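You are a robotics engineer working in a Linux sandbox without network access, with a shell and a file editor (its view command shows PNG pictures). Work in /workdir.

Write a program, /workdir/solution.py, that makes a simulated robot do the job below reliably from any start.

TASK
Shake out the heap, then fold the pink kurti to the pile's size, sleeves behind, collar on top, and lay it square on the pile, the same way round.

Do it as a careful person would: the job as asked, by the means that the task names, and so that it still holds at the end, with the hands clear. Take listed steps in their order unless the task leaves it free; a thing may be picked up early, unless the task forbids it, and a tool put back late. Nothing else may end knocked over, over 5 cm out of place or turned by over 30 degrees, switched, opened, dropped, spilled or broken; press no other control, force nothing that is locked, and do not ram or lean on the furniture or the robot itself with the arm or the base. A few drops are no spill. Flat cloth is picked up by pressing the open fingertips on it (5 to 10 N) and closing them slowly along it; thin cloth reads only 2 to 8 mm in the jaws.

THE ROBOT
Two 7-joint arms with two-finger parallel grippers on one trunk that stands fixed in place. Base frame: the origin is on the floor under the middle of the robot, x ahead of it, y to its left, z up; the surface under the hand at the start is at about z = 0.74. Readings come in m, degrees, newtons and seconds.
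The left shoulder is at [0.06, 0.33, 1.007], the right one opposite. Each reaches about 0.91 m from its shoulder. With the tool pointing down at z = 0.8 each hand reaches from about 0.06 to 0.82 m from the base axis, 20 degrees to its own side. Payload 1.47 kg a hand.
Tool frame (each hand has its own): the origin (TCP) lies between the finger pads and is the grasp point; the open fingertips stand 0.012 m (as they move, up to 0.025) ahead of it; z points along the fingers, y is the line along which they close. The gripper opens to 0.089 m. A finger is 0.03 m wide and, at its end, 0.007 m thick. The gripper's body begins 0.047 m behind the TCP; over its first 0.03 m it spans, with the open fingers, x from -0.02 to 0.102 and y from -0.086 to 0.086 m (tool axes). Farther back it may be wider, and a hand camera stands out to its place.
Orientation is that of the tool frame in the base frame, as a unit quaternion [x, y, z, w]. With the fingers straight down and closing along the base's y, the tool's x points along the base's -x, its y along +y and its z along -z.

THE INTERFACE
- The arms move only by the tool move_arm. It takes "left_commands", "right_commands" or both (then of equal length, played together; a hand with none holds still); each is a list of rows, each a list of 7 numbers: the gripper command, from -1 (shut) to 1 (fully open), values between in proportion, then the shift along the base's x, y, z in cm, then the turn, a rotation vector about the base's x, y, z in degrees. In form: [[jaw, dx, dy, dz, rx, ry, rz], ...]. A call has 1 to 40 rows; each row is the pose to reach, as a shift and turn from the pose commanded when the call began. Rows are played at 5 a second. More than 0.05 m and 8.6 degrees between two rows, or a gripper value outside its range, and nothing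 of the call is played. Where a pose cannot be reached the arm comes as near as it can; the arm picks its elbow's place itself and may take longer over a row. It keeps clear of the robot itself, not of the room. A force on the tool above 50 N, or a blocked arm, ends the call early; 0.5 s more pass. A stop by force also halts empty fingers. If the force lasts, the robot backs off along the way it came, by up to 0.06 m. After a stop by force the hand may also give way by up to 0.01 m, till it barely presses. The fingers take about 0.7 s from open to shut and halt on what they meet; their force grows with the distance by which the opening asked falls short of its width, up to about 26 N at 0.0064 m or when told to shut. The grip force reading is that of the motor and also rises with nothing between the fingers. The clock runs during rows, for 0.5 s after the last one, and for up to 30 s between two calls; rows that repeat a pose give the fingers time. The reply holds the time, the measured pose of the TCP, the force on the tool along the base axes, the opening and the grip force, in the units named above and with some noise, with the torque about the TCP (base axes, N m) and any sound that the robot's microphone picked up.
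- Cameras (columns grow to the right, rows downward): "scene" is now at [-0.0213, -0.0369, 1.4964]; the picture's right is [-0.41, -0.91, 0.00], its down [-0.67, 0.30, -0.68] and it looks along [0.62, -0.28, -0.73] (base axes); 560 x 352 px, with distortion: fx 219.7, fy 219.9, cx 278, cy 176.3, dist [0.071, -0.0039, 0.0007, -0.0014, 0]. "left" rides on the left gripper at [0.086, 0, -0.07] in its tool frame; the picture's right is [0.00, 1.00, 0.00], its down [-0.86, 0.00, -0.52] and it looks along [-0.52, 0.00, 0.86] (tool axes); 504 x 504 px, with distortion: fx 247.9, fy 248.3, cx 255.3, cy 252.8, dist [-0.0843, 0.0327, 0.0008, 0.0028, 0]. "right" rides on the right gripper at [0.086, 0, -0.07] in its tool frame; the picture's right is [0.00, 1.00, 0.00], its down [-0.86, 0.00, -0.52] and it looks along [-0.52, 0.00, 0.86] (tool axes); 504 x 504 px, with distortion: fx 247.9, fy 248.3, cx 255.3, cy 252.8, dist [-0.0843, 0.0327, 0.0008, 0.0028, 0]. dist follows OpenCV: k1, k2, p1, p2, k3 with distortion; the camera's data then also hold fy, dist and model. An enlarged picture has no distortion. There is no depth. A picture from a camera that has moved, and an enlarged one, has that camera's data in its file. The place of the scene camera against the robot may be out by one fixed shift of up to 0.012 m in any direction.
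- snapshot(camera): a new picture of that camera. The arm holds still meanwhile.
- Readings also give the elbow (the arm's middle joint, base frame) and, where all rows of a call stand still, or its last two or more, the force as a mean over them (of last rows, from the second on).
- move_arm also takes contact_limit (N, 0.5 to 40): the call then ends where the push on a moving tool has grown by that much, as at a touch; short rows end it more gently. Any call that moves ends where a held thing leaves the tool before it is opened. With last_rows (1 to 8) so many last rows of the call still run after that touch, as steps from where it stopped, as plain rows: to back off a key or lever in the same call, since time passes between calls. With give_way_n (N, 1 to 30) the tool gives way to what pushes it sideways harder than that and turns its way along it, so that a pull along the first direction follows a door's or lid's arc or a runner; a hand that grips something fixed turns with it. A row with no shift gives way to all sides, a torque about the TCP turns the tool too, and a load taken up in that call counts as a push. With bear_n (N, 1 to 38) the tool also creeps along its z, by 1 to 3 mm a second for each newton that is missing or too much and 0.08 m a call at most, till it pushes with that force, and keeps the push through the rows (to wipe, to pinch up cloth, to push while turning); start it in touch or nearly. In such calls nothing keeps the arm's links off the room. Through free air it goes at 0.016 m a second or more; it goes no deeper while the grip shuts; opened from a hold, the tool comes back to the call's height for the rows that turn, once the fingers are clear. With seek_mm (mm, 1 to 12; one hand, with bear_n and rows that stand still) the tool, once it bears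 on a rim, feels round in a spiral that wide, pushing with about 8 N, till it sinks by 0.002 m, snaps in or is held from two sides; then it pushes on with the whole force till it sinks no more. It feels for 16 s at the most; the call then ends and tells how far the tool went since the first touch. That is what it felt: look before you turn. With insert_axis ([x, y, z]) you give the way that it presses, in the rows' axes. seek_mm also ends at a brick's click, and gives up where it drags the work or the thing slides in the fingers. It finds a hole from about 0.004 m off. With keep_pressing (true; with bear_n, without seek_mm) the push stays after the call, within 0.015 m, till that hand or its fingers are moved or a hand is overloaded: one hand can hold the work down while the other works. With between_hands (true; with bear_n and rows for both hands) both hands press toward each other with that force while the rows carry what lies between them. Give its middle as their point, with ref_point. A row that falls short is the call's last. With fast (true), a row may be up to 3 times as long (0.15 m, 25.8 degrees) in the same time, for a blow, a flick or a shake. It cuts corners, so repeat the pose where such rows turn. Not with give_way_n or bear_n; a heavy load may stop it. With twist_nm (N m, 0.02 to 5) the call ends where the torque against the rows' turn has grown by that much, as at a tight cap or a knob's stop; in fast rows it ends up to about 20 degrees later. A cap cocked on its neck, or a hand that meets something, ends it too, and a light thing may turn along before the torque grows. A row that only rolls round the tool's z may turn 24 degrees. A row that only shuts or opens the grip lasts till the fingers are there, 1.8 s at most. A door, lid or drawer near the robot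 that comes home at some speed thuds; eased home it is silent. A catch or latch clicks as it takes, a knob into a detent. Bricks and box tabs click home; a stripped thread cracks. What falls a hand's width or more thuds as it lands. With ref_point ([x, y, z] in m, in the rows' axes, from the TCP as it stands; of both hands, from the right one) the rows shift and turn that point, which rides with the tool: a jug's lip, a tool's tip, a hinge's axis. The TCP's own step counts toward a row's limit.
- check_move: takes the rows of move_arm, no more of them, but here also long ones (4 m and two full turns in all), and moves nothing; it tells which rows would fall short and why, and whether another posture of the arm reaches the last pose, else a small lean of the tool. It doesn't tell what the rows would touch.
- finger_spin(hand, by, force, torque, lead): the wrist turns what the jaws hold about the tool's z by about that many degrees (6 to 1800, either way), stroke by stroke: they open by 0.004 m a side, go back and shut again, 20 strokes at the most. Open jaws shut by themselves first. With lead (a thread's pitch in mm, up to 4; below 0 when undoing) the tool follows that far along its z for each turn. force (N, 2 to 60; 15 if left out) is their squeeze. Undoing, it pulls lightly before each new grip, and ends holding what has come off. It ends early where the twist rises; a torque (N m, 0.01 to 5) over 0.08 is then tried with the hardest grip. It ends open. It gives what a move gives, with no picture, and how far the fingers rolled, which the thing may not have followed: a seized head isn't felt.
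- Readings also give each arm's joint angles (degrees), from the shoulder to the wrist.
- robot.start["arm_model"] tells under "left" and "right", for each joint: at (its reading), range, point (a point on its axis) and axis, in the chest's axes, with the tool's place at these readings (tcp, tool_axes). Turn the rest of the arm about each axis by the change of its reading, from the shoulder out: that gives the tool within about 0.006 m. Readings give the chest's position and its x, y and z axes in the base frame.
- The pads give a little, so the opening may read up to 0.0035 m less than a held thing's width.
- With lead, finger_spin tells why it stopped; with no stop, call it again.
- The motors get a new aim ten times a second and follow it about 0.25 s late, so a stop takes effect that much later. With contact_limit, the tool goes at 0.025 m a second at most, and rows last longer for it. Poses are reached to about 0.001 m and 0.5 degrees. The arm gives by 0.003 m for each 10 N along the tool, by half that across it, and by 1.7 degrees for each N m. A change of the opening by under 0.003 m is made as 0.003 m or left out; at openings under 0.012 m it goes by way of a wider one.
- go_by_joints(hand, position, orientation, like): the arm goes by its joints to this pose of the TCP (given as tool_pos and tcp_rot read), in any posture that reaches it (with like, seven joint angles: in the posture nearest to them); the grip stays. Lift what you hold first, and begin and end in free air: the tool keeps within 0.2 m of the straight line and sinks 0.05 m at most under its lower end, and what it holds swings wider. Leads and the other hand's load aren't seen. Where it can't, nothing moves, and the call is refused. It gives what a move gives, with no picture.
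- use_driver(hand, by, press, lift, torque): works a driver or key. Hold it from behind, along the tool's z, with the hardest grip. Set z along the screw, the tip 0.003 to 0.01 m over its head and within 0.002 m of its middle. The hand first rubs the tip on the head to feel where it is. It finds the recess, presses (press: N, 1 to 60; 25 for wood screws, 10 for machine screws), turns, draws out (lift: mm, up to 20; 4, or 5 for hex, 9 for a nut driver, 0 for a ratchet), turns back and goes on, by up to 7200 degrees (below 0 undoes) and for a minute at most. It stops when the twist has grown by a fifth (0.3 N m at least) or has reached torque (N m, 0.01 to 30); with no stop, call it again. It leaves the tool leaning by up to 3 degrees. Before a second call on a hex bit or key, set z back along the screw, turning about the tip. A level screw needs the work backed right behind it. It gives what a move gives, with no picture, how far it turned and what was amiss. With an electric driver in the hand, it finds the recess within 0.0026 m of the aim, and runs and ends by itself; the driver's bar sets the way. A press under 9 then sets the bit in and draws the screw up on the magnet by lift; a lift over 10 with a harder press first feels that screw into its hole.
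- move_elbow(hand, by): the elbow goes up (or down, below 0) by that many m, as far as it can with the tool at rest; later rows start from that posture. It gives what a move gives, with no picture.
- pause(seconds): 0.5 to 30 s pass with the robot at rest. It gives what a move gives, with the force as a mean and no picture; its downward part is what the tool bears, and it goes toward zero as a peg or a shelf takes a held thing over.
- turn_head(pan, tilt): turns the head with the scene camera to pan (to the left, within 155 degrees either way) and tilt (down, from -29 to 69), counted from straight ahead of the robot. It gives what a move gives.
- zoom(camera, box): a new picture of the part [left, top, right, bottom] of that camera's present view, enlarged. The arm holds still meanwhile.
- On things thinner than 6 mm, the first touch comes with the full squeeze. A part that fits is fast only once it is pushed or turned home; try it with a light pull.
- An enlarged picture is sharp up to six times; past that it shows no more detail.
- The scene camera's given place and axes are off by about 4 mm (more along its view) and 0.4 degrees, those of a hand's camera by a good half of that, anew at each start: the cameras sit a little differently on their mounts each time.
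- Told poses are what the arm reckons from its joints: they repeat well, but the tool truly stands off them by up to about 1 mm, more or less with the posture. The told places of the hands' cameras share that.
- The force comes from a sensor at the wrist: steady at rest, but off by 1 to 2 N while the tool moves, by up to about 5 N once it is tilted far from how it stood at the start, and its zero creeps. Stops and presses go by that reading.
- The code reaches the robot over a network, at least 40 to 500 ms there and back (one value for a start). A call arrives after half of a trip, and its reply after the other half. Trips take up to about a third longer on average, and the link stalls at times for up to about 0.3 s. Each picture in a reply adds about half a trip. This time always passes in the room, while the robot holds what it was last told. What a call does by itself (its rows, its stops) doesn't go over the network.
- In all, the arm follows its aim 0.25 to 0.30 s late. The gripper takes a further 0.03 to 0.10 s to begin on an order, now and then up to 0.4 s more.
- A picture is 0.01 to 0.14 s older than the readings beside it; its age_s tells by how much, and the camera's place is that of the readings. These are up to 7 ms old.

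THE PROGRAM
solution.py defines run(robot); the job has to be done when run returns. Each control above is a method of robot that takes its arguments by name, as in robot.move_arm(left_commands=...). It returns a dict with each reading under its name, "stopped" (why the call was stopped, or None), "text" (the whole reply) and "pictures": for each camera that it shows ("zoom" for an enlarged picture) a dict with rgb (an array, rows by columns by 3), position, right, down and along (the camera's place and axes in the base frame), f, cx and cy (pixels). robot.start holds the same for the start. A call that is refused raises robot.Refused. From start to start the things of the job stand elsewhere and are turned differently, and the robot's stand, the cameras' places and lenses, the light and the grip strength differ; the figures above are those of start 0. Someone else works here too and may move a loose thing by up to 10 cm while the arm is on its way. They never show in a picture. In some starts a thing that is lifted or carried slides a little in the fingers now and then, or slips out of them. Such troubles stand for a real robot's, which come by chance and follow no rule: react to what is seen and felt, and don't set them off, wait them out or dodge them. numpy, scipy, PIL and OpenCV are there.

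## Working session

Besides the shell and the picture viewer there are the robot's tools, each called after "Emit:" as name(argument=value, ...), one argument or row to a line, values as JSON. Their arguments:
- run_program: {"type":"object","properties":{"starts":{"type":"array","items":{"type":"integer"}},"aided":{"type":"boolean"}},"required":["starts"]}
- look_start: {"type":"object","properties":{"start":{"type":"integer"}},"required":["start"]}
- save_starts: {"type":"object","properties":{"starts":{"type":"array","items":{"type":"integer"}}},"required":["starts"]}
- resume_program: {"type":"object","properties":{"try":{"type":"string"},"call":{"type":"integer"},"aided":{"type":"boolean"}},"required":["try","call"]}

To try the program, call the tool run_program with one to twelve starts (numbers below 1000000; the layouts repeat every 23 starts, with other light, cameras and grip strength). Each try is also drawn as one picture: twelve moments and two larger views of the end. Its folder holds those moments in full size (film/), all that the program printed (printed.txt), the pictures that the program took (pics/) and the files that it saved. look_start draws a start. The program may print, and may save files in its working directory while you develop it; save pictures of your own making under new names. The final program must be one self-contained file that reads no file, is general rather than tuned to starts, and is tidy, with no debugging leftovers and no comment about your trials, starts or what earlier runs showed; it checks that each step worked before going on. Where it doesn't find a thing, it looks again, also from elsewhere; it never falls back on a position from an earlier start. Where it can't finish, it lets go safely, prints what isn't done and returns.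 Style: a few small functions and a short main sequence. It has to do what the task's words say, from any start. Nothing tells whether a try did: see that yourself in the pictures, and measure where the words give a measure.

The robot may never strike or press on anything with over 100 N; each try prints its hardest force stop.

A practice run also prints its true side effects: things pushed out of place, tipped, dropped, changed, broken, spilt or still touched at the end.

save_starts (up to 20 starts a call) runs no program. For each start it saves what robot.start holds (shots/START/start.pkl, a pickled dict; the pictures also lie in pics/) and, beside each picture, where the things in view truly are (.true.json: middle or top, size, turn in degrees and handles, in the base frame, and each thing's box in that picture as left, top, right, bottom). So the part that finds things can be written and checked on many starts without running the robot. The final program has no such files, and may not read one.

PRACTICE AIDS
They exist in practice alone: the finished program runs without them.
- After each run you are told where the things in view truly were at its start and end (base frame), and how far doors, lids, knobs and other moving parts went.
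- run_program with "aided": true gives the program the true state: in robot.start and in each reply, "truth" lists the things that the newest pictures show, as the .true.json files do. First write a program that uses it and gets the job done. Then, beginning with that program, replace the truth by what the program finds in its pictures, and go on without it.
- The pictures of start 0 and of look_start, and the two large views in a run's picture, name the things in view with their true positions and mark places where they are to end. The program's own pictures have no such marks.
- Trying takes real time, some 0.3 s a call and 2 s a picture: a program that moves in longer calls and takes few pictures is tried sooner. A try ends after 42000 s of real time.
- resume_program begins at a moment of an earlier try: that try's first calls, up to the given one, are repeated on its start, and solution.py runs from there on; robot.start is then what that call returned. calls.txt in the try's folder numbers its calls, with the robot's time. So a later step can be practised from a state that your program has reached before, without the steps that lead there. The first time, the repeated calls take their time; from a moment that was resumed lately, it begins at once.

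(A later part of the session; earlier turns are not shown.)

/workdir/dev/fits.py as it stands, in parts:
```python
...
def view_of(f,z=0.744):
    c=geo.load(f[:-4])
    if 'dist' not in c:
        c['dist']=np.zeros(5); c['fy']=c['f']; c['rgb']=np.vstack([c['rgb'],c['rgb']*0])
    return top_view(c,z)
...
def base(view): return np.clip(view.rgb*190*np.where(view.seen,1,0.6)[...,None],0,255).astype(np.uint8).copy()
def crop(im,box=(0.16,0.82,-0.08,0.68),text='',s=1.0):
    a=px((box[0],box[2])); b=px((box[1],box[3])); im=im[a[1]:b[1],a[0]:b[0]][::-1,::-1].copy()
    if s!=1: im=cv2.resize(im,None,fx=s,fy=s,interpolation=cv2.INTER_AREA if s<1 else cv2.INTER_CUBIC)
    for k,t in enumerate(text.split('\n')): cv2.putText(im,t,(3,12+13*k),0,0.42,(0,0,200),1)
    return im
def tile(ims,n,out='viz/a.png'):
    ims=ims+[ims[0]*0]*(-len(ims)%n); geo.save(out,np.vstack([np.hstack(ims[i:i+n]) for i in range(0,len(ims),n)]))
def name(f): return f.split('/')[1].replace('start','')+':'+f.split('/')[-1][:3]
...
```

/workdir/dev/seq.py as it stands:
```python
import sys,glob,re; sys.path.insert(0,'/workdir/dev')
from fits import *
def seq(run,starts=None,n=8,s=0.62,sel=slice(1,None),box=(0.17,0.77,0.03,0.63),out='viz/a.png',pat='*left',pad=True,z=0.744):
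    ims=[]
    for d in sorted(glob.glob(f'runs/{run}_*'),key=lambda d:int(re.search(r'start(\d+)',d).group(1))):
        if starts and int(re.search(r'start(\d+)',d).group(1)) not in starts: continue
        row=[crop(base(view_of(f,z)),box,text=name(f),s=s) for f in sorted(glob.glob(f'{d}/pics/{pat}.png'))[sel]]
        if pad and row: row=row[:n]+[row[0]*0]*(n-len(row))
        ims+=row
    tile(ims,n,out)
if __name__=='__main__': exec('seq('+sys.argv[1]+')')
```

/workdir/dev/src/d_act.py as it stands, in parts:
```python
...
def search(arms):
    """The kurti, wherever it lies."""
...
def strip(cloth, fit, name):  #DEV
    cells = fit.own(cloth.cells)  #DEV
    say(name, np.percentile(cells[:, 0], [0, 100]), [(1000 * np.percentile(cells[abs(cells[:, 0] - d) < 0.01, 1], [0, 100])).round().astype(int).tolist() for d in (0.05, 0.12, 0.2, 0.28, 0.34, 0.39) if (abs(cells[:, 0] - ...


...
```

Emit:
run_program(
  starts=[27,30,31,16,33,40,42,43,47,34,0,5],
  aided=true,
)

```text
start 27: the program ran to its end; ended at 209 s after 76 calls; force stops 0; side effects: none; picture: runs/015_start27/film.png
truly, at the start (base frame, m): pink kurti middle [0.69, -0.316, 0.772], its own corners (two of the hem, then the upper outer ends) [[0.668, -0.24, 0.741], [0.692, -0.309, 0.741], [0.604, -0.386, 0.741], [0.753, -0.245, 0.741]], the middle of its top edge [0.686, -0.403, 0.745], 20% lying open; folded yellow kurti middle [0.4, -0.147, 0.771], turned -59.0 degrees; folded green kurti middle [0.406, -0.142, 0.75], turned -62.0 degrees
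truly, at the end (base frame, m): pink kurti middle [0.553, 0.348, 0.746], its own corners (two of the hem, then the upper outer ends) [[0.657, 0.101, 0.746], [0.49, 0.324, 0.741], [0.581, 0.479, 0.753], [0.362, 0.227, 0.747]], the middle of its top edge [0.435, 0.474, 0.746], 59% lying open; reel holder middle [0.78, 0.59, 0.763], turned -90.0 degrees; pearl thread middle [0.658, 0.663, 0.745]; teal end bead middle [0.585, 0.761, 0.749], turned 90.0 degrees; folded green kurti middle [0.406, -0.142, 0.75], turned -62.0 degrees; folded yellow kurti middle [0.4, -0.147, 0.771], turned -59.0 degrees

start 30: the program ran to its end; ended at 316 s after 131 calls; force stops 0; side effects: none; picture: runs/015_start30/film.png
truly, at the start (base frame, m): pink kurti middle [0.648, -0.333, 0.772], its own corners (two of the hem, then the upper outer ends) [[0.666, -0.256, 0.741], [0.653, -0.328, 0.741], [0.54, -0.354, 0.741], [0.737, -0.302, 0.741]], the middle of its top edge [0.603, -0.408, 0.745], 20% lying open; folded yellow kurti middle [0.425, -0.099, 0.771], turned -61.0 degrees; folded green kurti middle [0.431, -0.094, 0.75], turned -64.0 degrees
truly, at the end (base frame, m): pink kurti middle [0.428, -0.091, 0.799], its own corners (two of the hem, then the upper outer ends) [[0.471, -0.065, 0.788], [0.448, -0.088, 0.799], [0.42, -0.087, 0.795], [0.492, -0.011, 0.791]], the middle of its top edge [0.547, -0.052, 0.771], 25% lying open; folded yellow kurti middle [0.425, -0.099, 0.771], turned -61.0 degrees; folded green kurti middle [0.431, -0.094, 0.75], turned -64.0 degrees

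start 31: the program ran to its end; ended at 194 s after 77 calls; force stops 0; side effects: none; picture: runs/015_start31/film.png
truly, at the start (base frame, m): pink kurti middle [0.656, -0.368, 0.772], its own corners (two of the hem, then the upper outer ends) [[0.662, -0.289, 0.741], [0.66, -0.362, 0.741], [0.552, -0.404, 0.741], [0.739, -0.323, 0.741]], the middle of its top edge [0.623, -0.448, 0.745], 21% lying open; folded yellow kurti middle [0.449, -0.1, 0.771], turned -62.0 degrees; folded green kurti middle [0.456, -0.096, 0.75], turned -65.0 degrees
truly, at the end (base frame, m): pink kurti middle [0.444, 0.317, 0.745], its own corners (two of the hem, then the upper outer ends) [[0.686, 0.45, 0.751], [0.648, 0.147, 0.742], [0.356, 0.21, 0.741], [0.404, 0.426, 0.741]], the middle of its top edge [0.249, 0.345, 0.742], 87% lying open; folded green kurti middle [0.456, -0.096, 0.75], turned -65.0 degrees; folded yellow kurti middle [0.449, -0.1, 0.771], turned -62.0 degrees; pearl thread middle [0.657, 0.663, 0.745]; teal end bead middle [0.585, 0.761, 0.749], turned 90.0 degrees

start 16: the program ran to its end; ended at 232 s after 89 calls; force stops 0; side effects: none; picture: runs/015_start16/film.png
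truly, at the start (base frame, m): pink kurti middle [0.659, -0.266, 0.772], its own corners (two of the hem, then the upper outer ends) [[0.67, -0.187, 0.741], [0.663, -0.26, 0.741], [0.552, -0.295, 0.741], [0.745, -0.227, 0.741]], the middle of its top edge [0.619, -0.343, 0.745], 21% lying open; folded yellow kurti middle [0.409, -0.062, 0.771], turned -114.0 degrees; folded green kurti middle [0.419, -0.058, 0.75], turned -116.0 degrees
truly, at the end (base frame, m): pink kurti middle [0.601, 0.255, 0.747], its own corners (two of the hem, then the upper outer ends) [[0.67, 0.53, 0.75], [0.51, 0.339, 0.742], [0.627, 0.081, 0.743], [0.416, 0.339, 0.749]], the middle of its top edge [0.525, 0.1, 0.742], 56% lying open; pearl thread middle [0.658, 0.663, 0.745]; reel holder middle [0.78, 0.59, 0.763], turned -90.0 degrees; teal end bead middle [0.585, 0.761, 0.749], turned 90.0 degrees; folded green kurti middle [0.419, -0.058, 0.75], turned -116.0 degrees; folded yellow kurti middle [0.409, -0.062, 0.771], turned -114.0 degrees
Shaking out again: the cloth is not in the fingers

start 33: the program ran to its end; ended at 199 s after 77 calls; force stops 0; side effects: none; picture: runs/015_start33/film.png
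truly, at the start (base frame, m): pink kurti middle [0.663, -0.378, 0.772], its own corners (two of the hem, then the upper outer ends) [[0.656, -0.299, 0.741], [0.667, -0.371, 0.741], [0.567, -0.431, 0.741], [0.738, -0.32, 0.741]], the middle of its top edge [0.644, -0.462, 0.745], 20% lying open; folded yellow kurti middle [0.433, -0.093, 0.771], turned -109.0 degrees; folded green kurti middle [0.442, -0.091, 0.75], turned -111.0 degrees
truly, at the end (base frame, m): pink kurti middle [0.448, 0.313, 0.745], its own corners (two of the hem, then the upper outer ends) [[0.686, 0.436, 0.745], [0.655, 0.14, 0.743], [0.363, 0.224, 0.741], [0.385, 0.444, 0.741]], the middle of its top edge [0.255, 0.332, 0.742], 86% lying open; folded yellow kurti middle [0.433, -0.093, 0.771], turned -109.0 degrees; folded green kurti middle [0.442, -0.091, 0.75], turned -111.0 degrees; pearl thread middle [0.658, 0.663, 0.745]; teal end bead middle [0.585, 0.761, 0.749], turned 90.0 degrees

start 40: the program ran to its end; ended at 216 s after 75 calls; force stops 0; side effects: none; picture: runs/015_start40/film.png
truly, at the start (base frame, m): pink kurti middle [0.661, -0.354, 0.772], its own corners (two of the hem, then the upper outer ends) [[0.676, -0.276, 0.741], [0.666, -0.348, 0.741], [0.554, -0.378, 0.741], [0.749, -0.32, 0.741]], the middle of its top edge [0.619, -0.43, 0.745], 21% lying open; folded yellow kurti middle [0.39, -0.119, 0.771], turned -108.0 degrees; folded green kurti middle [0.399, -0.117, 0.75], turned -110.0 degrees
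truly, at the end (base frame, m): pink kurti middle [0.587, 0.33, 0.748], its own corners (two of the hem, then the upper outer ends) [[0.373, 0.485, 0.751], [0.619, 0.482, 0.753], [0.561, 0.166, 0.75], [0.626, 0.48, 0.757]], the middle of its top edge [0.619, 0.217, 0.768], 46% lying open; reel holder middle [0.78, 0.59, 0.763], turned -90.0 degrees; pearl thread middle [0.658, 0.663, 0.745]; teal end bead middle [0.585, 0.761, 0.749], turned 90.0 degrees; folded green kurti middle [0.399, -0.117, 0.75], turned -110.0 degrees; folded yellow kurti middle [0.39, -0.119, 0.771], turned -108.0 degrees
Shaking out again: stopped in row 3 (left hand): the held thing left the tool; the commanded pose is now the measured one

start 42: the program ran to its end; ended at 207 s after 90 calls; force stops 0; side effects: none; picture: runs/015_start42/film.png
truly, at the start (base frame, m): pink kurti middle [0.644, -0.366, 0.772], its own corners (two of the hem, then the upper outer ends) [[0.652, -0.287, 0.741], [0.648, -0.36, 0.741], [0.539, -0.4, 0.741], [0.728, -0.324, 0.741]], the middle of its top edge [0.608, -0.446, 0.745], 21% lying open; folded yellow kurti middle [0.36, -0.107, 0.771], turned -91.0 degrees; folded green kurti middle [0.37, -0.105, 0.75], turned -94.0 degrees
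truly, at the end (base frame, m): pink kurti middle [0.543, 0.299, 0.745], its own corners (two of the hem, then the upper outer ends) [[0.643, 0.546, 0.746], [0.473, 0.338, 0.742], [0.653, 0.05, 0.745], [0.332, 0.404, 0.747]], the middle of its top edge [0.43, 0.166, 0.742], 69% lying open; pearl thread middle [0.658, 0.663, 0.745]; reel holder middle [0.78, 0.59, 0.763], turned -90.0 degrees; teal end bead middle [0.585, 0.761, 0.749], turned 90.0 degrees; folded green kurti middle [0.37, -0.105, 0.75], turned -94.0 degrees; folded yellow kurti middle [0.36, -0.107, 0.771], turned -91.0 degrees
Shaking out again: the cloth is not in the fingers
Shaking out again: the cloth is not in the fingers

start 43: the program ran to its end; ended at 191 s after 77 calls; force stops 0; side effects: none; picture: runs/015_start43/film.png
truly, at the start (base frame, m): pink kurti middle [0.674, -0.382, 0.772], its own corners (two of the hem, then the upper outer ends) [[0.671, -0.303, 0.741], [0.678, -0.375, 0.741], [0.575, -0.43, 0.741], [0.752, -0.328, 0.741]], the middle of its top edge [0.65, -0.465, 0.745], 21% lying open; folded yellow kurti middle [0.344, -0.082, 0.771], turned -95.0 degrees; folded green kurti middle [0.354, -0.084, 0.75], turned -97.0 degrees
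truly, at the end (base frame, m): pink kurti middle [0.443, 0.312, 0.745], its own corners (two of the hem, then the upper outer ends) [[0.678, 0.455, 0.747], [0.653, 0.156, 0.753], [0.316, 0.145, 0.744], [0.315, 0.492, 0.771]], the middle of its top edge [0.251, 0.324, 0.742], 90% lying open; folded yellow kurti middle [0.344, -0.082, 0.771], turned -95.0 degrees; folded green kurti middle [0.354, -0.084, 0.75], turned -97.0 degrees; teal end bead middle [0.585, 0.761, 0.749], turned 90.0 degrees; pearl thread middle [0.657, 0.663, 0.745]

start 47: the program ran to its end; ended at 342 s after 134 calls; force stops 0; side effects: none; picture: runs/015_start47/film.png
truly, at the start (base frame, m): pink kurti middle [0.675, -0.287, 0.772], its own corners (two of the hem, then the upper outer ends) [[0.676, -0.208, 0.741], [0.679, -0.281, 0.741], [0.573, -0.329, 0.741], [0.756, -0.238, 0.741]], the middle of its top edge [0.646, -0.369, 0.745], 21% lying open; folded yellow kurti middle [0.379, -0.136, 0.771], turned -80.0 degrees; folded green kurti middle [0.39, -0.124, 0.75], turned -83.0 degrees
truly, at the end (base frame, m): pink kurti middle [0.385, -0.13, 0.801], its own corners (two of the hem, then the upper outer ends) [[0.471, -0.062, 0.796], [0.428, -0.129, 0.783], [0.413, -0.125, 0.817], [0.34, -0.111, 0.787]], the middle of its top edge [0.521, -0.099, 0.763], 23% lying open; folded yellow kurti middle [0.379, -0.136, 0.771], turned -80.0 degrees; folded green kurti middle [0.39, -0.124, 0.75], turned -83.0 degrees

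start 34: the program ran to its end; ended at 206 s after 77 calls; force stops 0; side effects: none; picture: runs/015_start34/film.png
truly, at the start (base frame, m): pink kurti middle [0.686, -0.285, 0.772], its own corners (two of the hem, then the upper outer ends) [[0.654, -0.212, 0.741], [0.687, -0.277, 0.741], [0.61, -0.365, 0.741], [0.739, -0.206, 0.741]], the middle of its top edge [0.693, -0.371, 0.745], 21% lying open; folded yellow kurti middle [0.399, -0.14, 0.771], turned -100.0 degrees; folded green kurti middle [0.409, -0.143, 0.75], turned -102.0 degrees
truly, at the end (base frame, m): pink kurti middle [0.559, 0.287, 0.746], its own corners (two of the hem, then the upper outer ends) [[0.471, 0.324, 0.746], [0.669, 0.541, 0.758], [0.385, 0.419, 0.749], [0.646, 0.026, 0.745]], the middle of its top edge [0.44, 0.168, 0.742], 63% lying open; pearl thread middle [0.658, 0.663, 0.745]; reel holder middle [0.78, 0.59, 0.763], turned -90.0 degrees; teal end bead middle [0.585, 0.761, 0.749], turned 90.0 degrees; folded green kurti middle [0.409, -0.143, 0.75], turned -102.0 degrees; folded yellow kurti middle [0.399, -0.14, 0.771], turned -100.0 degrees

start 0: the program ran to its end; ended at 295 s after 131 calls; force stops 0; side effects: none; picture: runs/015_start0/film.png
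truly, at the start (base frame, m): pink kurti middle [0.662, -0.377, 0.772], its own corners (two of the hem, then the upper outer ends) [[0.661, -0.298, 0.741], [0.666, -0.371, 0.741], [0.562, -0.422, 0.741], [0.742, -0.326, 0.741]], the middle of its top edge [0.636, -0.46, 0.745], 21% lying open; folded yellow kurti middle [0.389, -0.077, 0.771], turned -81.0 degrees; folded green kurti middle [0.4, -0.066, 0.75], turned -83.0 degrees
truly, at the end (base frame, m): pink kurti middle [0.364, -0.084, 0.801], its own corners (two of the hem, then the upper outer ends) [[0.467, -0.024, 0.785], [0.437, -0.138, 0.79], [0.332, -0.113, 0.79], [0.405, -0.117, 0.821]], the middle of its top edge [0.479, -0.091, 0.783], 22% lying open; folded yellow kurti middle [0.389, -0.077, 0.771], turned -81.0 degrees; folded green kurti middle [0.4, -0.066, 0.75], turned -83.0 degrees

start 5: the program ran to its end; ended at 236 s after 101 calls; force stops 0; side effects: none; picture: runs/015_start5/film.png
truly, at the start (base frame, m): pink kurti middle [0.686, -0.347, 0.772], its own corners (two of the hem, then the upper outer ends) [[0.666, -0.27, 0.741], [0.688, -0.34, 0.741], [0.599, -0.415, 0.741], [0.75, -0.278, 0.741]], the middle of its top edge [0.68, -0.434, 0.745], 21% lying open; folded yellow kurti middle [0.443, -0.08, 0.771], turned -64.0 degrees; folded green kurti middle [0.45, -0.075, 0.75], turned -67.0 degrees
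truly, at the end (base frame, m): pink kurti middle [0.579, 0.358, 0.75], its own corners (two of the hem, then the upper outer ends) [[0.649, 0.085, 0.742], [0.42, 0.263, 0.748], [0.627, 0.471, 0.781], [0.457, 0.31, 0.741]], the middle of its top edge [0.583, 0.53, 0.742], 44% lying open; pearl thread middle [0.657, 0.663, 0.745]; reel holder middle [0.78, 0.59, 0.763], turned -90.0 degrees; folded yellow kurti middle [0.443, -0.08, 0.771], turned -64.0 degrees; folded green kurti middle [0.45, -0.075, 0.75], turned -67.0 degrees; teal end bead middle [0.585, 0.761, 0.749], turned 90.0 degrees
Shaking out again: the cloth is not in the fingers
```

```bash
cd /workdir; cat > dev/brief.py <<'E'
import sys,glob,re
only=[int(a) for a in sys.argv[2:]]
for d in sorted(glob.glob(f'runs/{sys.argv[1]}_*'),key=lambda d:int(re.search(r'start(\d+)',d).group(1))):
    if only and int(re.search(r'start(\d+)',d).group(1)) not in only: continue
    out=[]; L=open(d+'/log.txt').read().split('\n'); flat=''
    for l in L:
        if l.startswith('X '): out.append(re.sub(r"[{}' ]",'',l[2:]))
        if l.startswith('PINCH'): out.append('P'+'/'.join('%.0f'%(1e4*float(m[0]))+('*' if float(m[1])<12 else '') for m in re.findall(r'\([^,]*, [^,]*, ([^,]*), ([^,]*),',l)))
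        if l.startswith('WIDTH'): out.append('w'+l.split()[1][1:])
        if l.startswith('FLAT'):
            m=re.match(r'FLAT (\S+) \[(.*)\] body (\S+) out (\S+) (\S+)',l)
            out.append('\n    '+('flat %s [%s] b%s o%s %s'%(m[1],' '.join('%.0f'%(100*float(x)) for x in m[2].split()),m[3],m[4],m[5]) if float(m[3])>0.9 else ''))
        if l.startswith('FIT'): out.append('['+l[4:].replace('True','U').replace('False','d').replace('collar ','c').replace(' hem 0',' h0')+']')
        if l.startswith(('MISHAP','CRASH')): out.append('<'+l[7:75]+'>')
        if l.startswith('NOTE top'): out.append('z'+l.split()[-1][2:]); continue
        if l.startswith(('STRIP','PACK','PILE')): out.append('\n      '+l.replace('array','').replace(', ',',')[:230])
        if l.startswith('NOTE'): out.append(l[5:])
        if 'leant' in l or 'knock' in l: out.append(l.strip())
    print(d[9:],re.findall(r'real=(\d+)',' '.join(L))[-1]+'s',' '.join(out))
E
python3 dev/brief.py 015; python3 dev/seq.py "'015',[0,5,16,27,30,31],n=8,s=0.66,sel=slice(1,9),box=(0.18,0.78,0.0,0.63)"
```

```text
start0 3705s taut:4,u:0.165,sh:True,order:midhemsleeve,release:stroke,gap:0.03,taper:0.015,bite:(0.014,0.05),lean:0,tol:0.05,tmax:190 P43* P48 w.440 
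     [corners c0.34 -116 U h0.97 -178 U] P60*/53* w.245 
    flat -8 [87 92 79 0] b0.915 o-0.243 0.206 [hem c0.74 -8 d h0.91 -8 d] P36/48* w.317 
    flat -6 [93 96 95 93] b1.000 o-0.200 0.199 
      PILE 0.7752 [ 0.387 -0.075] 10.0 0.212 0.178 true ([0.389,-0.077,0.771],9.0) P24 z773 P36 z78 P31 z785 P29* z782 P19* z785 P36 z785 
      STRIP [0.01  0.449] [[-75,56],[-85,62],[-84,69],[-75,66],[-85,61],[-102,84]] shape [0.425 0.177] fill 0.83 P65* z801 
      PACK [-0.001  0.216] [[-73,64],[-93,72],[-84,74]] shape [0.209 0.16 ] fill 0.88 
      PILE 0.774 [ 0.387 -0.074] 10.0 0.212 0.178 true ([0.389,-0.077,0.771],9.0) P89 stack [-15.  -2.   3.  -7.] aside -0.006 bare 0.0000 top 0.836
start5 3738s taut:4,u:0.12,sh:False,order:midhemsleeve,release:leanstroke,gap:0.04,taper:0.015,bite:(0.008,0.04),lean:0,tol:0.05,tmax:190 P76* P43 w.426 
     [corners c0.34 121 U h0.94 -177 U] P52*/41 w.249 
     [hem c0.69 -10 d h0.91 -7 d] P69*/36 <the cloth is not in the fingers> P32 w.476 
     [corners c0.40 15 d h0.58 0 d] P76*/69 w.339 
     [apex c0.23 -169 d h0.46 -3 d] P69 P36 w.433 <time>
start16 3551s taut:4,u:0.165,sh:False,order:midhemsleeve,release:lean,gap:0.04,taper:0,bite:(0.008,0.04),lean:0,tol:0.05,tmax:190 P36 P52* w.431 
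     [corners c0.41 10 U h0.96 -175 U] P60*/60* w.249 
     [hem c0.73 -10 d h0.91 -7 d] P80*/56* w.320 
    flat -4 [92 82 87 80] b0.989 o-0.183 0.188 [shoulders c0.58 -4 d h0.80 -4 d] P60*/69* w.239 
    flat -3 [88 87 79 76] b0.986 o-0.172 0.205 [hem c0.62 -1 d h0.72 -4 d] P28*/41 <the cloth is not in the fingers> P52* w.485 <time>
start27 3405s taut:4,u:0.165,sh:False,order:hemmidsleeve,release:stroke,gap:0.04,taper:0.015,bite:(0.014,0.05),lean:15,tol:0.05,tmax:190 P80* P72* w.412 
     [corners c0.37 -117 U h0.96 -178 U] P40/40 w.256 
    flat -8 [88 93 84 0] b0.930 o-0.236 0.208 [hem c0.74 -10 d h0.94 -7 d] P35/56* w.315 
    flat -6 [95 93 82 45] b0.952 o-0.197 0.191 [shoulders c0.65 -7 d h0.58 82 d] P56 P61* w.397 <time>
start30 3761s taut:4,u:0.165,sh:True,order:hemmidsleeve,release:plain,gap:0.03,taper:0,bite:(0.014,0.05),lean:25,tol:0.05,tmax:190 P40* P76* w.407 
     [corners c0.41 -121 U h0.95 177 U] P40/40 w.249 
     [hem c0.63 -5 d h0.92 -6 d] P65*/48* w.323 
    flat -5 [90 83 90 87] b0.997 o-0.210 0.190 
      PILE 0.7694 [ 0.423 -0.096] 29.0 0.213 0.178 true ([0.425,-0.099,0.771],29.0) P36* z771 P53 z781 P32 z774 P40 z774 P40 z778 P43 z782 
      STRIP [0.007 0.432] [[-72,94],[-71,89],[-69,83],[-68,84],[-70,85],[-74,86]] shape [0.414 0.162] fill 0.95 P43 z797 
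      PACK [-0.     0.214] [[-75,93],[-78,93],[-65,96]] shape [0.206 0.169] fill 0.94 
      PILE 0.7691 [ 0.424 -0.096] 29.0 0.213 0.179 true ([0.425,-0.099,0.771],29.0) P84* stack [18. 25.  3.  4.] aside 0.000 bare 0.0000 top 0.828 <end the kurti is not square on the pile>
start31 2945s taut:4,u:0.12,sh:True,order:midhemsleeve,release:lean,gap:0.03,taper:0,bite:(0.008,0.04),lean:15,tol:0.05,tmax:190 P67* P63* w.444 
     [corners c0.34 -112 U h0.95 -172 U] P63*/52* w.254 
     [hem c0.71 -6 d h0.89 -5 d] P59*/59* w.207 
    flat -4 [91 82 93 92] b0.996 o-0.169 0.169 [shoulders c0.54 -4 d h0.92 -4 d] P85*/67* w.259 
    flat -6 [84 92 93 88] b1.000 o-0.207 0.178 [hem c0.66 -7 d h0.91 -6 d] P52*/33 w.213 <time>
start33 2839s taut:4,u:0.12,sh:True,order:hemmidsleeve,release:leanstroke,gap:0.03,taper:0.015,bite:(0.008,0.04),lean:25,tol:0.05,tmax:190 P35 P61* w.447 
     [corners c0.31 32 U h0.95 -176 U] P35/75* w.239 
     [hem c0.83 -7 d h0.88 -5 d] P35/72* w.212 
    flat -5 [92 88 93 94] b1.000 o-0.180 0.162 [shoulders c0.58 -5 d h0.93 -5 d] P55*/55* w.256 
    flat -6 [96 95 88 92] b1.000 o-0.201 0.188 [hem c0.68 -6 d h0.87 -6 d] P35/72* w.213 <time>
start34 3654s taut:4,u:0.12,sh:False,order:hemmidsleeve,release:lean,gap:0.04,taper:0,bite:(0.008,0.04),lean:25,tol:0.05,tmax:190 P65* P57* w.456 
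     [corners c0.42 30 d h0.48 -1 d] P52*/99 w.393 
     [apex c0.31 -175 d h0.73 -166 d] P81 P68 w.396 
     [corners c0.31 35 d h0.55 133 d] P47*/83* w.506 <time>
start40 3449s taut:4,u:0.12,sh:False,order:hemmidsleeve,release:stroke,gap:0.04,taper:0.015,bite:(0.014,0.05),lean:25,tol:0.05,tmax:190 P68* P68* w.418 
     [corners c0.37 120 U h0.96 -178 U] P71*/65* w.244 
     [hem c0.67 -10 d h0.91 -7 d] P71*/65* <stopped in row 3 (left hand): the held thing left the tool; the comm> P77* w.436 
     [corners c0.39 17 d h0.54 5 d] P65*/71* w.337 <time>
start42 3224s taut:4,u:0.12,sh:False,order:midhemsleeve,release:plain,gap:0.04,taper:0,bite:(0.014,0.05),lean:15,tol:0.05,tmax:190 P53 P59* <the cloth is not in the fingers> P59 w.424 
     [corners c0.40 8 U h0.95 -179 U] P40/44 w.244 
     [hem c0.67 -7 d h0.92 -5 d] P44/53 w.207 
    flat -5 [69 92 91 95] b1.000 o-0.185 0.161 [shoulders c0.58 -4 d h0.95 -5 d] P35/73* <the cloth is not in the fingers> P68* w.472 <time>
start43 2923s taut:4,u:0.165,sh:False,order:midhemsleeve,release:plain,gap:0.04,taper:0,bite:(0.014,0.05),lean:0,tol:0.05,tmax:190 P65* P46 w.431 
     [corners c0.33 -116 U h0.95 -178 U] P76*/57* w.260 
    flat -8 [87 93 68 0] b0.902 o-0.237 0.198 [hem c0.73 -9 d h0.82 -6 d] P72*/61* w.311 
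    flat -5 [90 92 96 97] b1.000 o-0.190 0.186 [shoulders c0.63 -5 d h0.97 -5 d] P65*/61* w.250 
    flat -6 [92 93 89 92] b1.000 o-0.188 0.196 [hem c0.65 -6 d h0.87 -6 d] P68*/61* w.325 <time>
start47 3866s taut:4,u:0.165,sh:False,order:hemmidsleeve,release:leanstroke,gap:0.04,taper:0.015,bite:(0.008,0.04),lean:15,tol:0.05,tmax:190 P59* P43 w.458 
     [corners c0.33 -116 U h0.96 -178 U] P59*/59* w.241 
    flat -10 [93 93 80 0] b0.907 o-0.213 0.238 [hem c0.73 -9 d h0.91 -8 d] P59*/56* w.310 
    flat -7 [95 82 98 97] b0.999 o-0.225 0.216 
      PILE 0.7693 [ 0.38  -0.137] 10.0 0.213 0.178 true ([0.379,-0.136,0.771],10.0) P40* z769 P43 z778 P43* z776 P33 z776 P36* z775 P63 z793 
      STRIP [0.001 0.434] [[-87,-8],[-98,-3],[-104,8],[-106,30],[-104,31],[-99,26]] shape [0.421 0.133] fill 0.82 P40 z819 
      PACK [-0.006  0.218] [[-106,26],[-102,33],[-91,28]] shape [0.214 0.151] fill 0.78 
      PILE 0.7691 [ 0.38  -0.137] 10.0 0.213 0.178 true ([0.379,-0.136,0.771],10.0) P63 stack [20. 25. 21. -4.] aside 0.001 bare 0.0000 top 0.832 <end the kurti is not square on the pile>
```

View /workdir/viz/a.png

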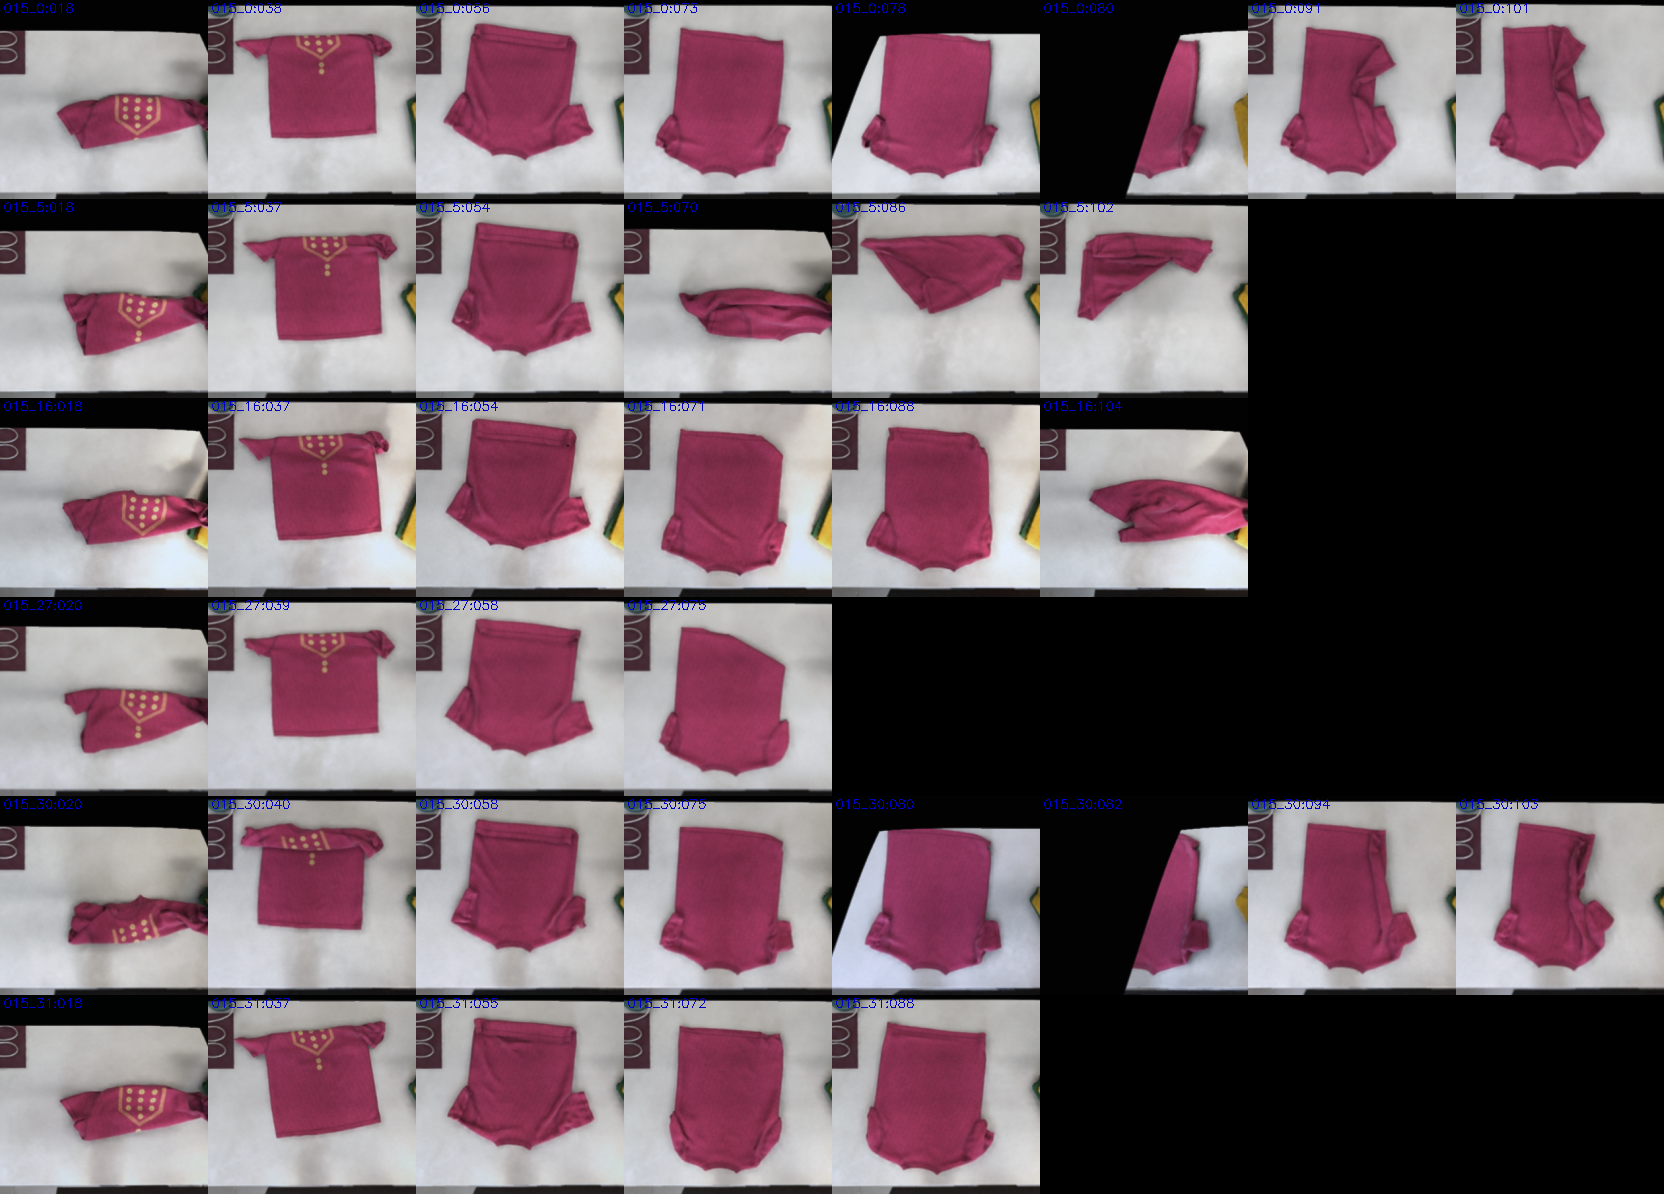

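```bash
cd /workdir; python3 - <<'E'
import sys,glob; sys.path.insert(0,'/workdir/dev')
from fits import *
ims=[]
for st in (0,30,47):
    fs=sorted(glob.glob(f'runs/015_start{st}/pics/*_left.png'))
    for f in fs[7:14]: ims.append(crop(base(view_of(f)),(0.2,0.72,0.1,0.56),text=name(f),s=1.0))
tile(ims,7,'viz/a.png')
row=[]
for st in (0,30,47):
    fs=sorted(glob.glob(f'runs/015_start{st}/pics/*_left.png')); sc=sorted(glob.glob(f'runs/015_start{st}/pics/*_scene.png'))
    a=cv2.resize(cv2.imread(fs[-1])[40:300,122:382],(420,420),interpolation=cv2.INTER_CUBIC); b=cv2.resize(cv2.imread(sc[-1]),(668,420))
    row.append(np.hstack([a,b]))
cv2.imwrite('viz/b.png',np.vstack(row))
E
ls runs/015_start0/film
```

```text
00_0s.png
01_22s.png
02_40s.png
03_57s.png
04_80s.png
05_99s.png
06_129s.png
07_156s.png
08_184s.png
09_223s.png
10_262s.png
11_295s.png
```

View /workdir/viz/a.png

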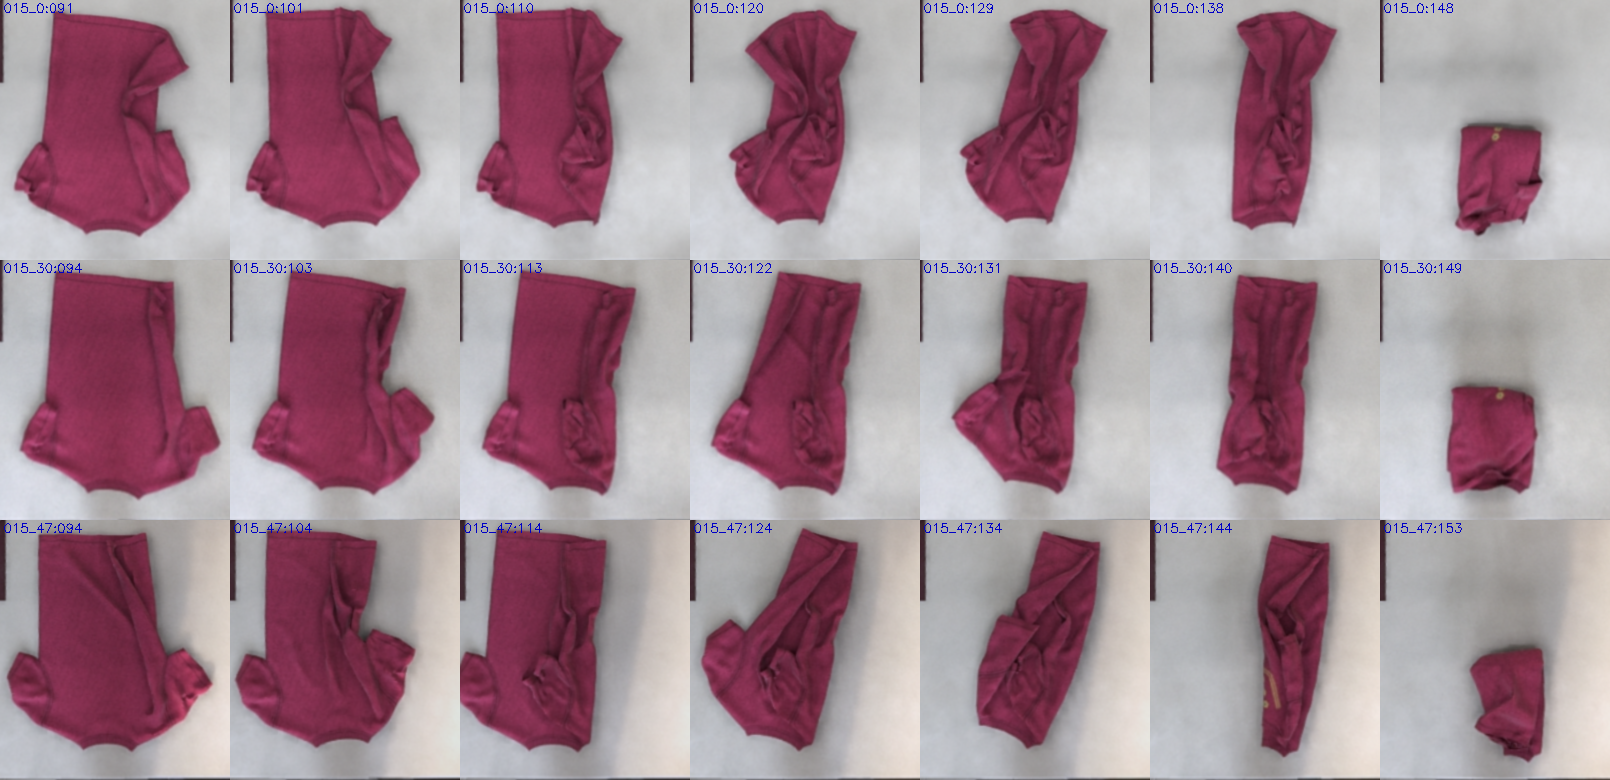

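View /workdir/viz/b.png

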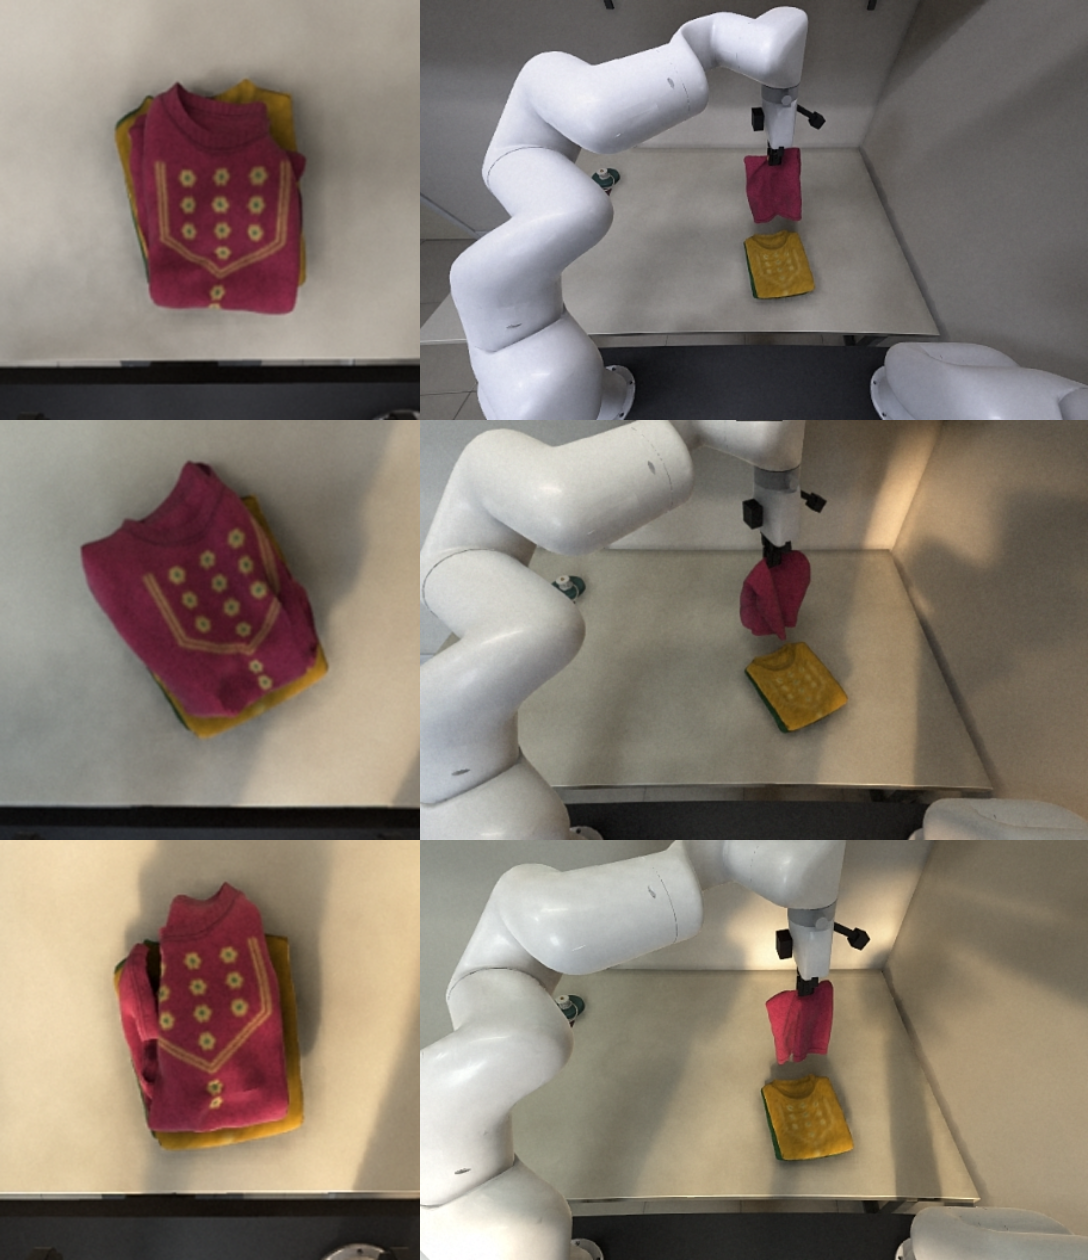

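```bash
cd /workdir; for s in 5 16 42; do grep -B8 'MISHAP the cloth' runs/015_start$s/log.txt | grep -v -E '^PINCH|truth' | sed -E 's/ q .*//; s/<.*\]/]/' | cut -c1-200 | tail -n 14; done; grep -h WIDTH runs/015_*/log.txt | awk '{print $2,$4,$7}' | tr '\n' ';' | tr -d ','; python3 - <<'E'
import sys,glob; sys.path.insert(0,'/workdir/dev')
from fits import *
ims=[]
for st,sel in ((5,[3,4]),(34,[0,1,2,3,4]),(40,[3,4]),(27,[4]),(42,[0,1])):
    fs=sorted(glob.glob(f'runs/015_start{st}/pics/*_left.png'))[1:]
    for i in sel:
        if i<len(fs): ims.append(crop(base(view_of(fs[i])),(0.2,0.76,0.0,0.6),text=name(fs[i]),s=0.9))
for st in (0,43,16,30):
    f=sorted(glob.glob(f'runs/015_start{st}/pics/*_left.png'))[2]
    ims.append(cv2.resize(crop(base(view_of(f)),(0.26,0.484,0.18,0.42),text=name(f),s=2.25),ims[0].shape[1::-1]))
tile(ims,5,'viz/a.png')
E
grep -h truth runs/015_start{0,43,16}/log.txt | cut -c1-200 | sed -n '4p;5p'
```

```text
[lay_out] t=108.3 real=1798 rows=5  stop=None
    l [ 0.431  0.436  1.17  -6.487  0.     0.     0.   ] err [-2  0 -2] F [-0.1, -2.2, -0.1] w 0.0064 3.7
    r [ 0.409  0.234  1.17  -6.145 12.642 20.401  0.   ] err [-1 -5 -4] F [-0.3, 2.0, 0.2] w 0.0032 27.4
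[lay_out] t=109.6 real=1826 rows=4  stop=stopped in row 1 (left hand): the force on the tool changed by as much as was asked; the commanded pose now lies on the row's line, as far along as the tool go
    l [ 0.447  0.594  1.17  -6.652  0.     0.     0.   ] err [ -17 -150   -3] F [-0.2, 0.0, -0.7] w 0.0 19.8
    r [ 0.393  0.076  1.17  -6.541  1.267  1.547  0.   ] err [ 10 140  -8] F [-0.4, -0.4, -0.6] w 0.0032 27.8
   !! stopped in row 1 (left hand): the force on the tool changed by as much as was asked; the commanded pose now lies on the row's line, as far along as the tool got
MISHAP the cloth is not in the fingers
[lay_out] t=181.7 real=2862 rows=5  stop=None
    l [ 0.435  0.479  1.153 -3.965  0.     0.     0.   ] err [-3  0 -3] F [0.2, -0.6, -0.8] w 0.002 3.0
    r [ 0.405  0.191  1.153 -4.194  8.835 13.34   0.   ] err [-2 -3 -6] F [0.2, -0.3, -0.5] w 0.0041 27.8
[lay_out] t=185.2 real=2916 rows=3  stop=stopped in row 2 (left hand): the held thing left the tool; the commanded pose is now the measured one
    l [ 0.447  0.594  1.153 -4.015  0.     0.     0.   ] err [ -5 -41  -1] F [0.4, -0.1, -0.3] w 0.0 22.8
    r [ 0.393  0.076  1.153 -4.626  0.     0.     0.   ] err [ 3 37 -3] F [0.0, -0.6, -0.8] w 0.0041 27.8
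   !! stopped in row 2 (left hand): the held thing left the tool; the commanded pose is now the measured one
MISHAP the cloth is not in the fingers
[lay_out] t=45.3 real=822 rows=3  stop=stopped in row 2 (left hand): the force on the tool changed by as much as was asked; the commanded pose now lies on the row's line, as far along as the tool got
    l [ 0.42   0.56   1.15  57.823  0.     0.     0.   ] err [ -1 -36  -1] F [0.2, 0.4, 0.0] w 0.0 17.3
    r [ 0.42   0.04   1.15  26.683  0.     0.     0.   ] err [ 0 35 -1] F [0.2, -0.2, -0.6] w 0.0044 21.4
   !! stopped in row 2 (left hand): the force on the tool changed by as much as was asked; the commanded pose now lies on the row's line, as far along as the tool got
MISHAP the cloth is not in the fingers
--
[lay_out] t=162.5 real=2592 rows=6  stop=None
    l [ 0.432  0.426  1.2   -6.489  0.     0.     0.   ] err [-1  3 -8] F [0.3, -1.5, -1.6] w 0.0033 20.5
    r [ 0.408  0.194  1.2   -6.476 13.267 20.     0.   ] err [  1  -6 -12] F [1.4, 2.5, -2.0] w 0.0068 3.0
[lay_out] t=164.1 real=2619 rows=4  stop=stopped in row 1 (right hand): the held thing left the tool; the commanded pose is now the measured one
    l [ 0.447  0.569  1.2   -7.141  0.     0.     0.   ] err [ -14 -117   -4] F [0.4, 0.5, -0.3] w 0.0033 20.8
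    r [ 0.393  0.051  1.2   -7.153  3.945  4.521  0.   ] err [ 11 111 -11] F [0.0, -0.5, -0.4] w 0.0 17.1
   !! stopped in row 1 (right hand): the held thing left the tool; the commanded pose is now the measured one
MISHAP the cloth is not in the fingers
0.440 -3.2 3.2;0.245 -3.9 3.6;0.317 -3.9 3.8;0.431 -3.4 3.1;0.249 -4.0 3.8;0.320 -3.7 3.4;0.239 -3.7 3.1;0.485 -4.0 3.0;0.412 -2.9 2.9;0.256 -4.1 3.9;0.315 -3.9 4.0;0.397 -3.1 2.9;0.407 -3.1 3.0;0.249 -4.4 4.4;0.323 -3.1 3.5;0.444 -2.9 3.2;0.254 -5.2 4.9;0.207 -4.6 5.0;0.259 -3.5 3.9;0.213 -5.7 7.0;0.447 -4.0 4.0;0.239 -5.3 5.7;0.212 -4.5 4.5;0.256 -4.0 3.9;0.213 -4.5 4.8;0.456 -3.2 3.2;0.393 -3.4 3.4;0.396 -2.6 3.2;0.506 -2.9 3.0;0.418 -3.4 2.9;0.244 -4.2 4.4;0.436 -2.1 2.1;0.337 -2.9 2.7;0.424 -2.5 2.8;0.244 -3.6 3.8;0.207 -5.1 5.5;0.472 -3.1 3.4;0.431 -3.8 3.6;0.260 -4.7 4.4;0.311 -3.9 4.7;0.250 -4.7 5.1;0.325 -3.8 4.1;0.458 -1.8 1.9;0.241 -3.6 3.0;0.310 -3.0 2.8;0.426 -3.3 3.3;0.249 -3.9 4.2;0.476 -3.4 3.3;0.339 -3.2 3.5;0.433 -3.0 3.3;   truth {'own_corners': [[0.362, 0.436, 0.742], [0.375, 0.117, 0.744], [0.631, 0.122, 0.773], [0.636, 0.524, 0.745]], 'neck': [0.57, 0.289, 0.742], 'lies_open': 0.7, 'top_z': 0.773, 'centre': [0.564,
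   truth {'own_corners': [[0.666, 0.452, 0.759], [0.63, 0.167, 0.746], [0.371, 0.101, 0.747], [0.401, 0.515, 0.771]], 'neck': [0.31, 0.345, 0.742], 'lies_open': 0.85, 'top_z': 0.773, 'centre': [0.504,
```

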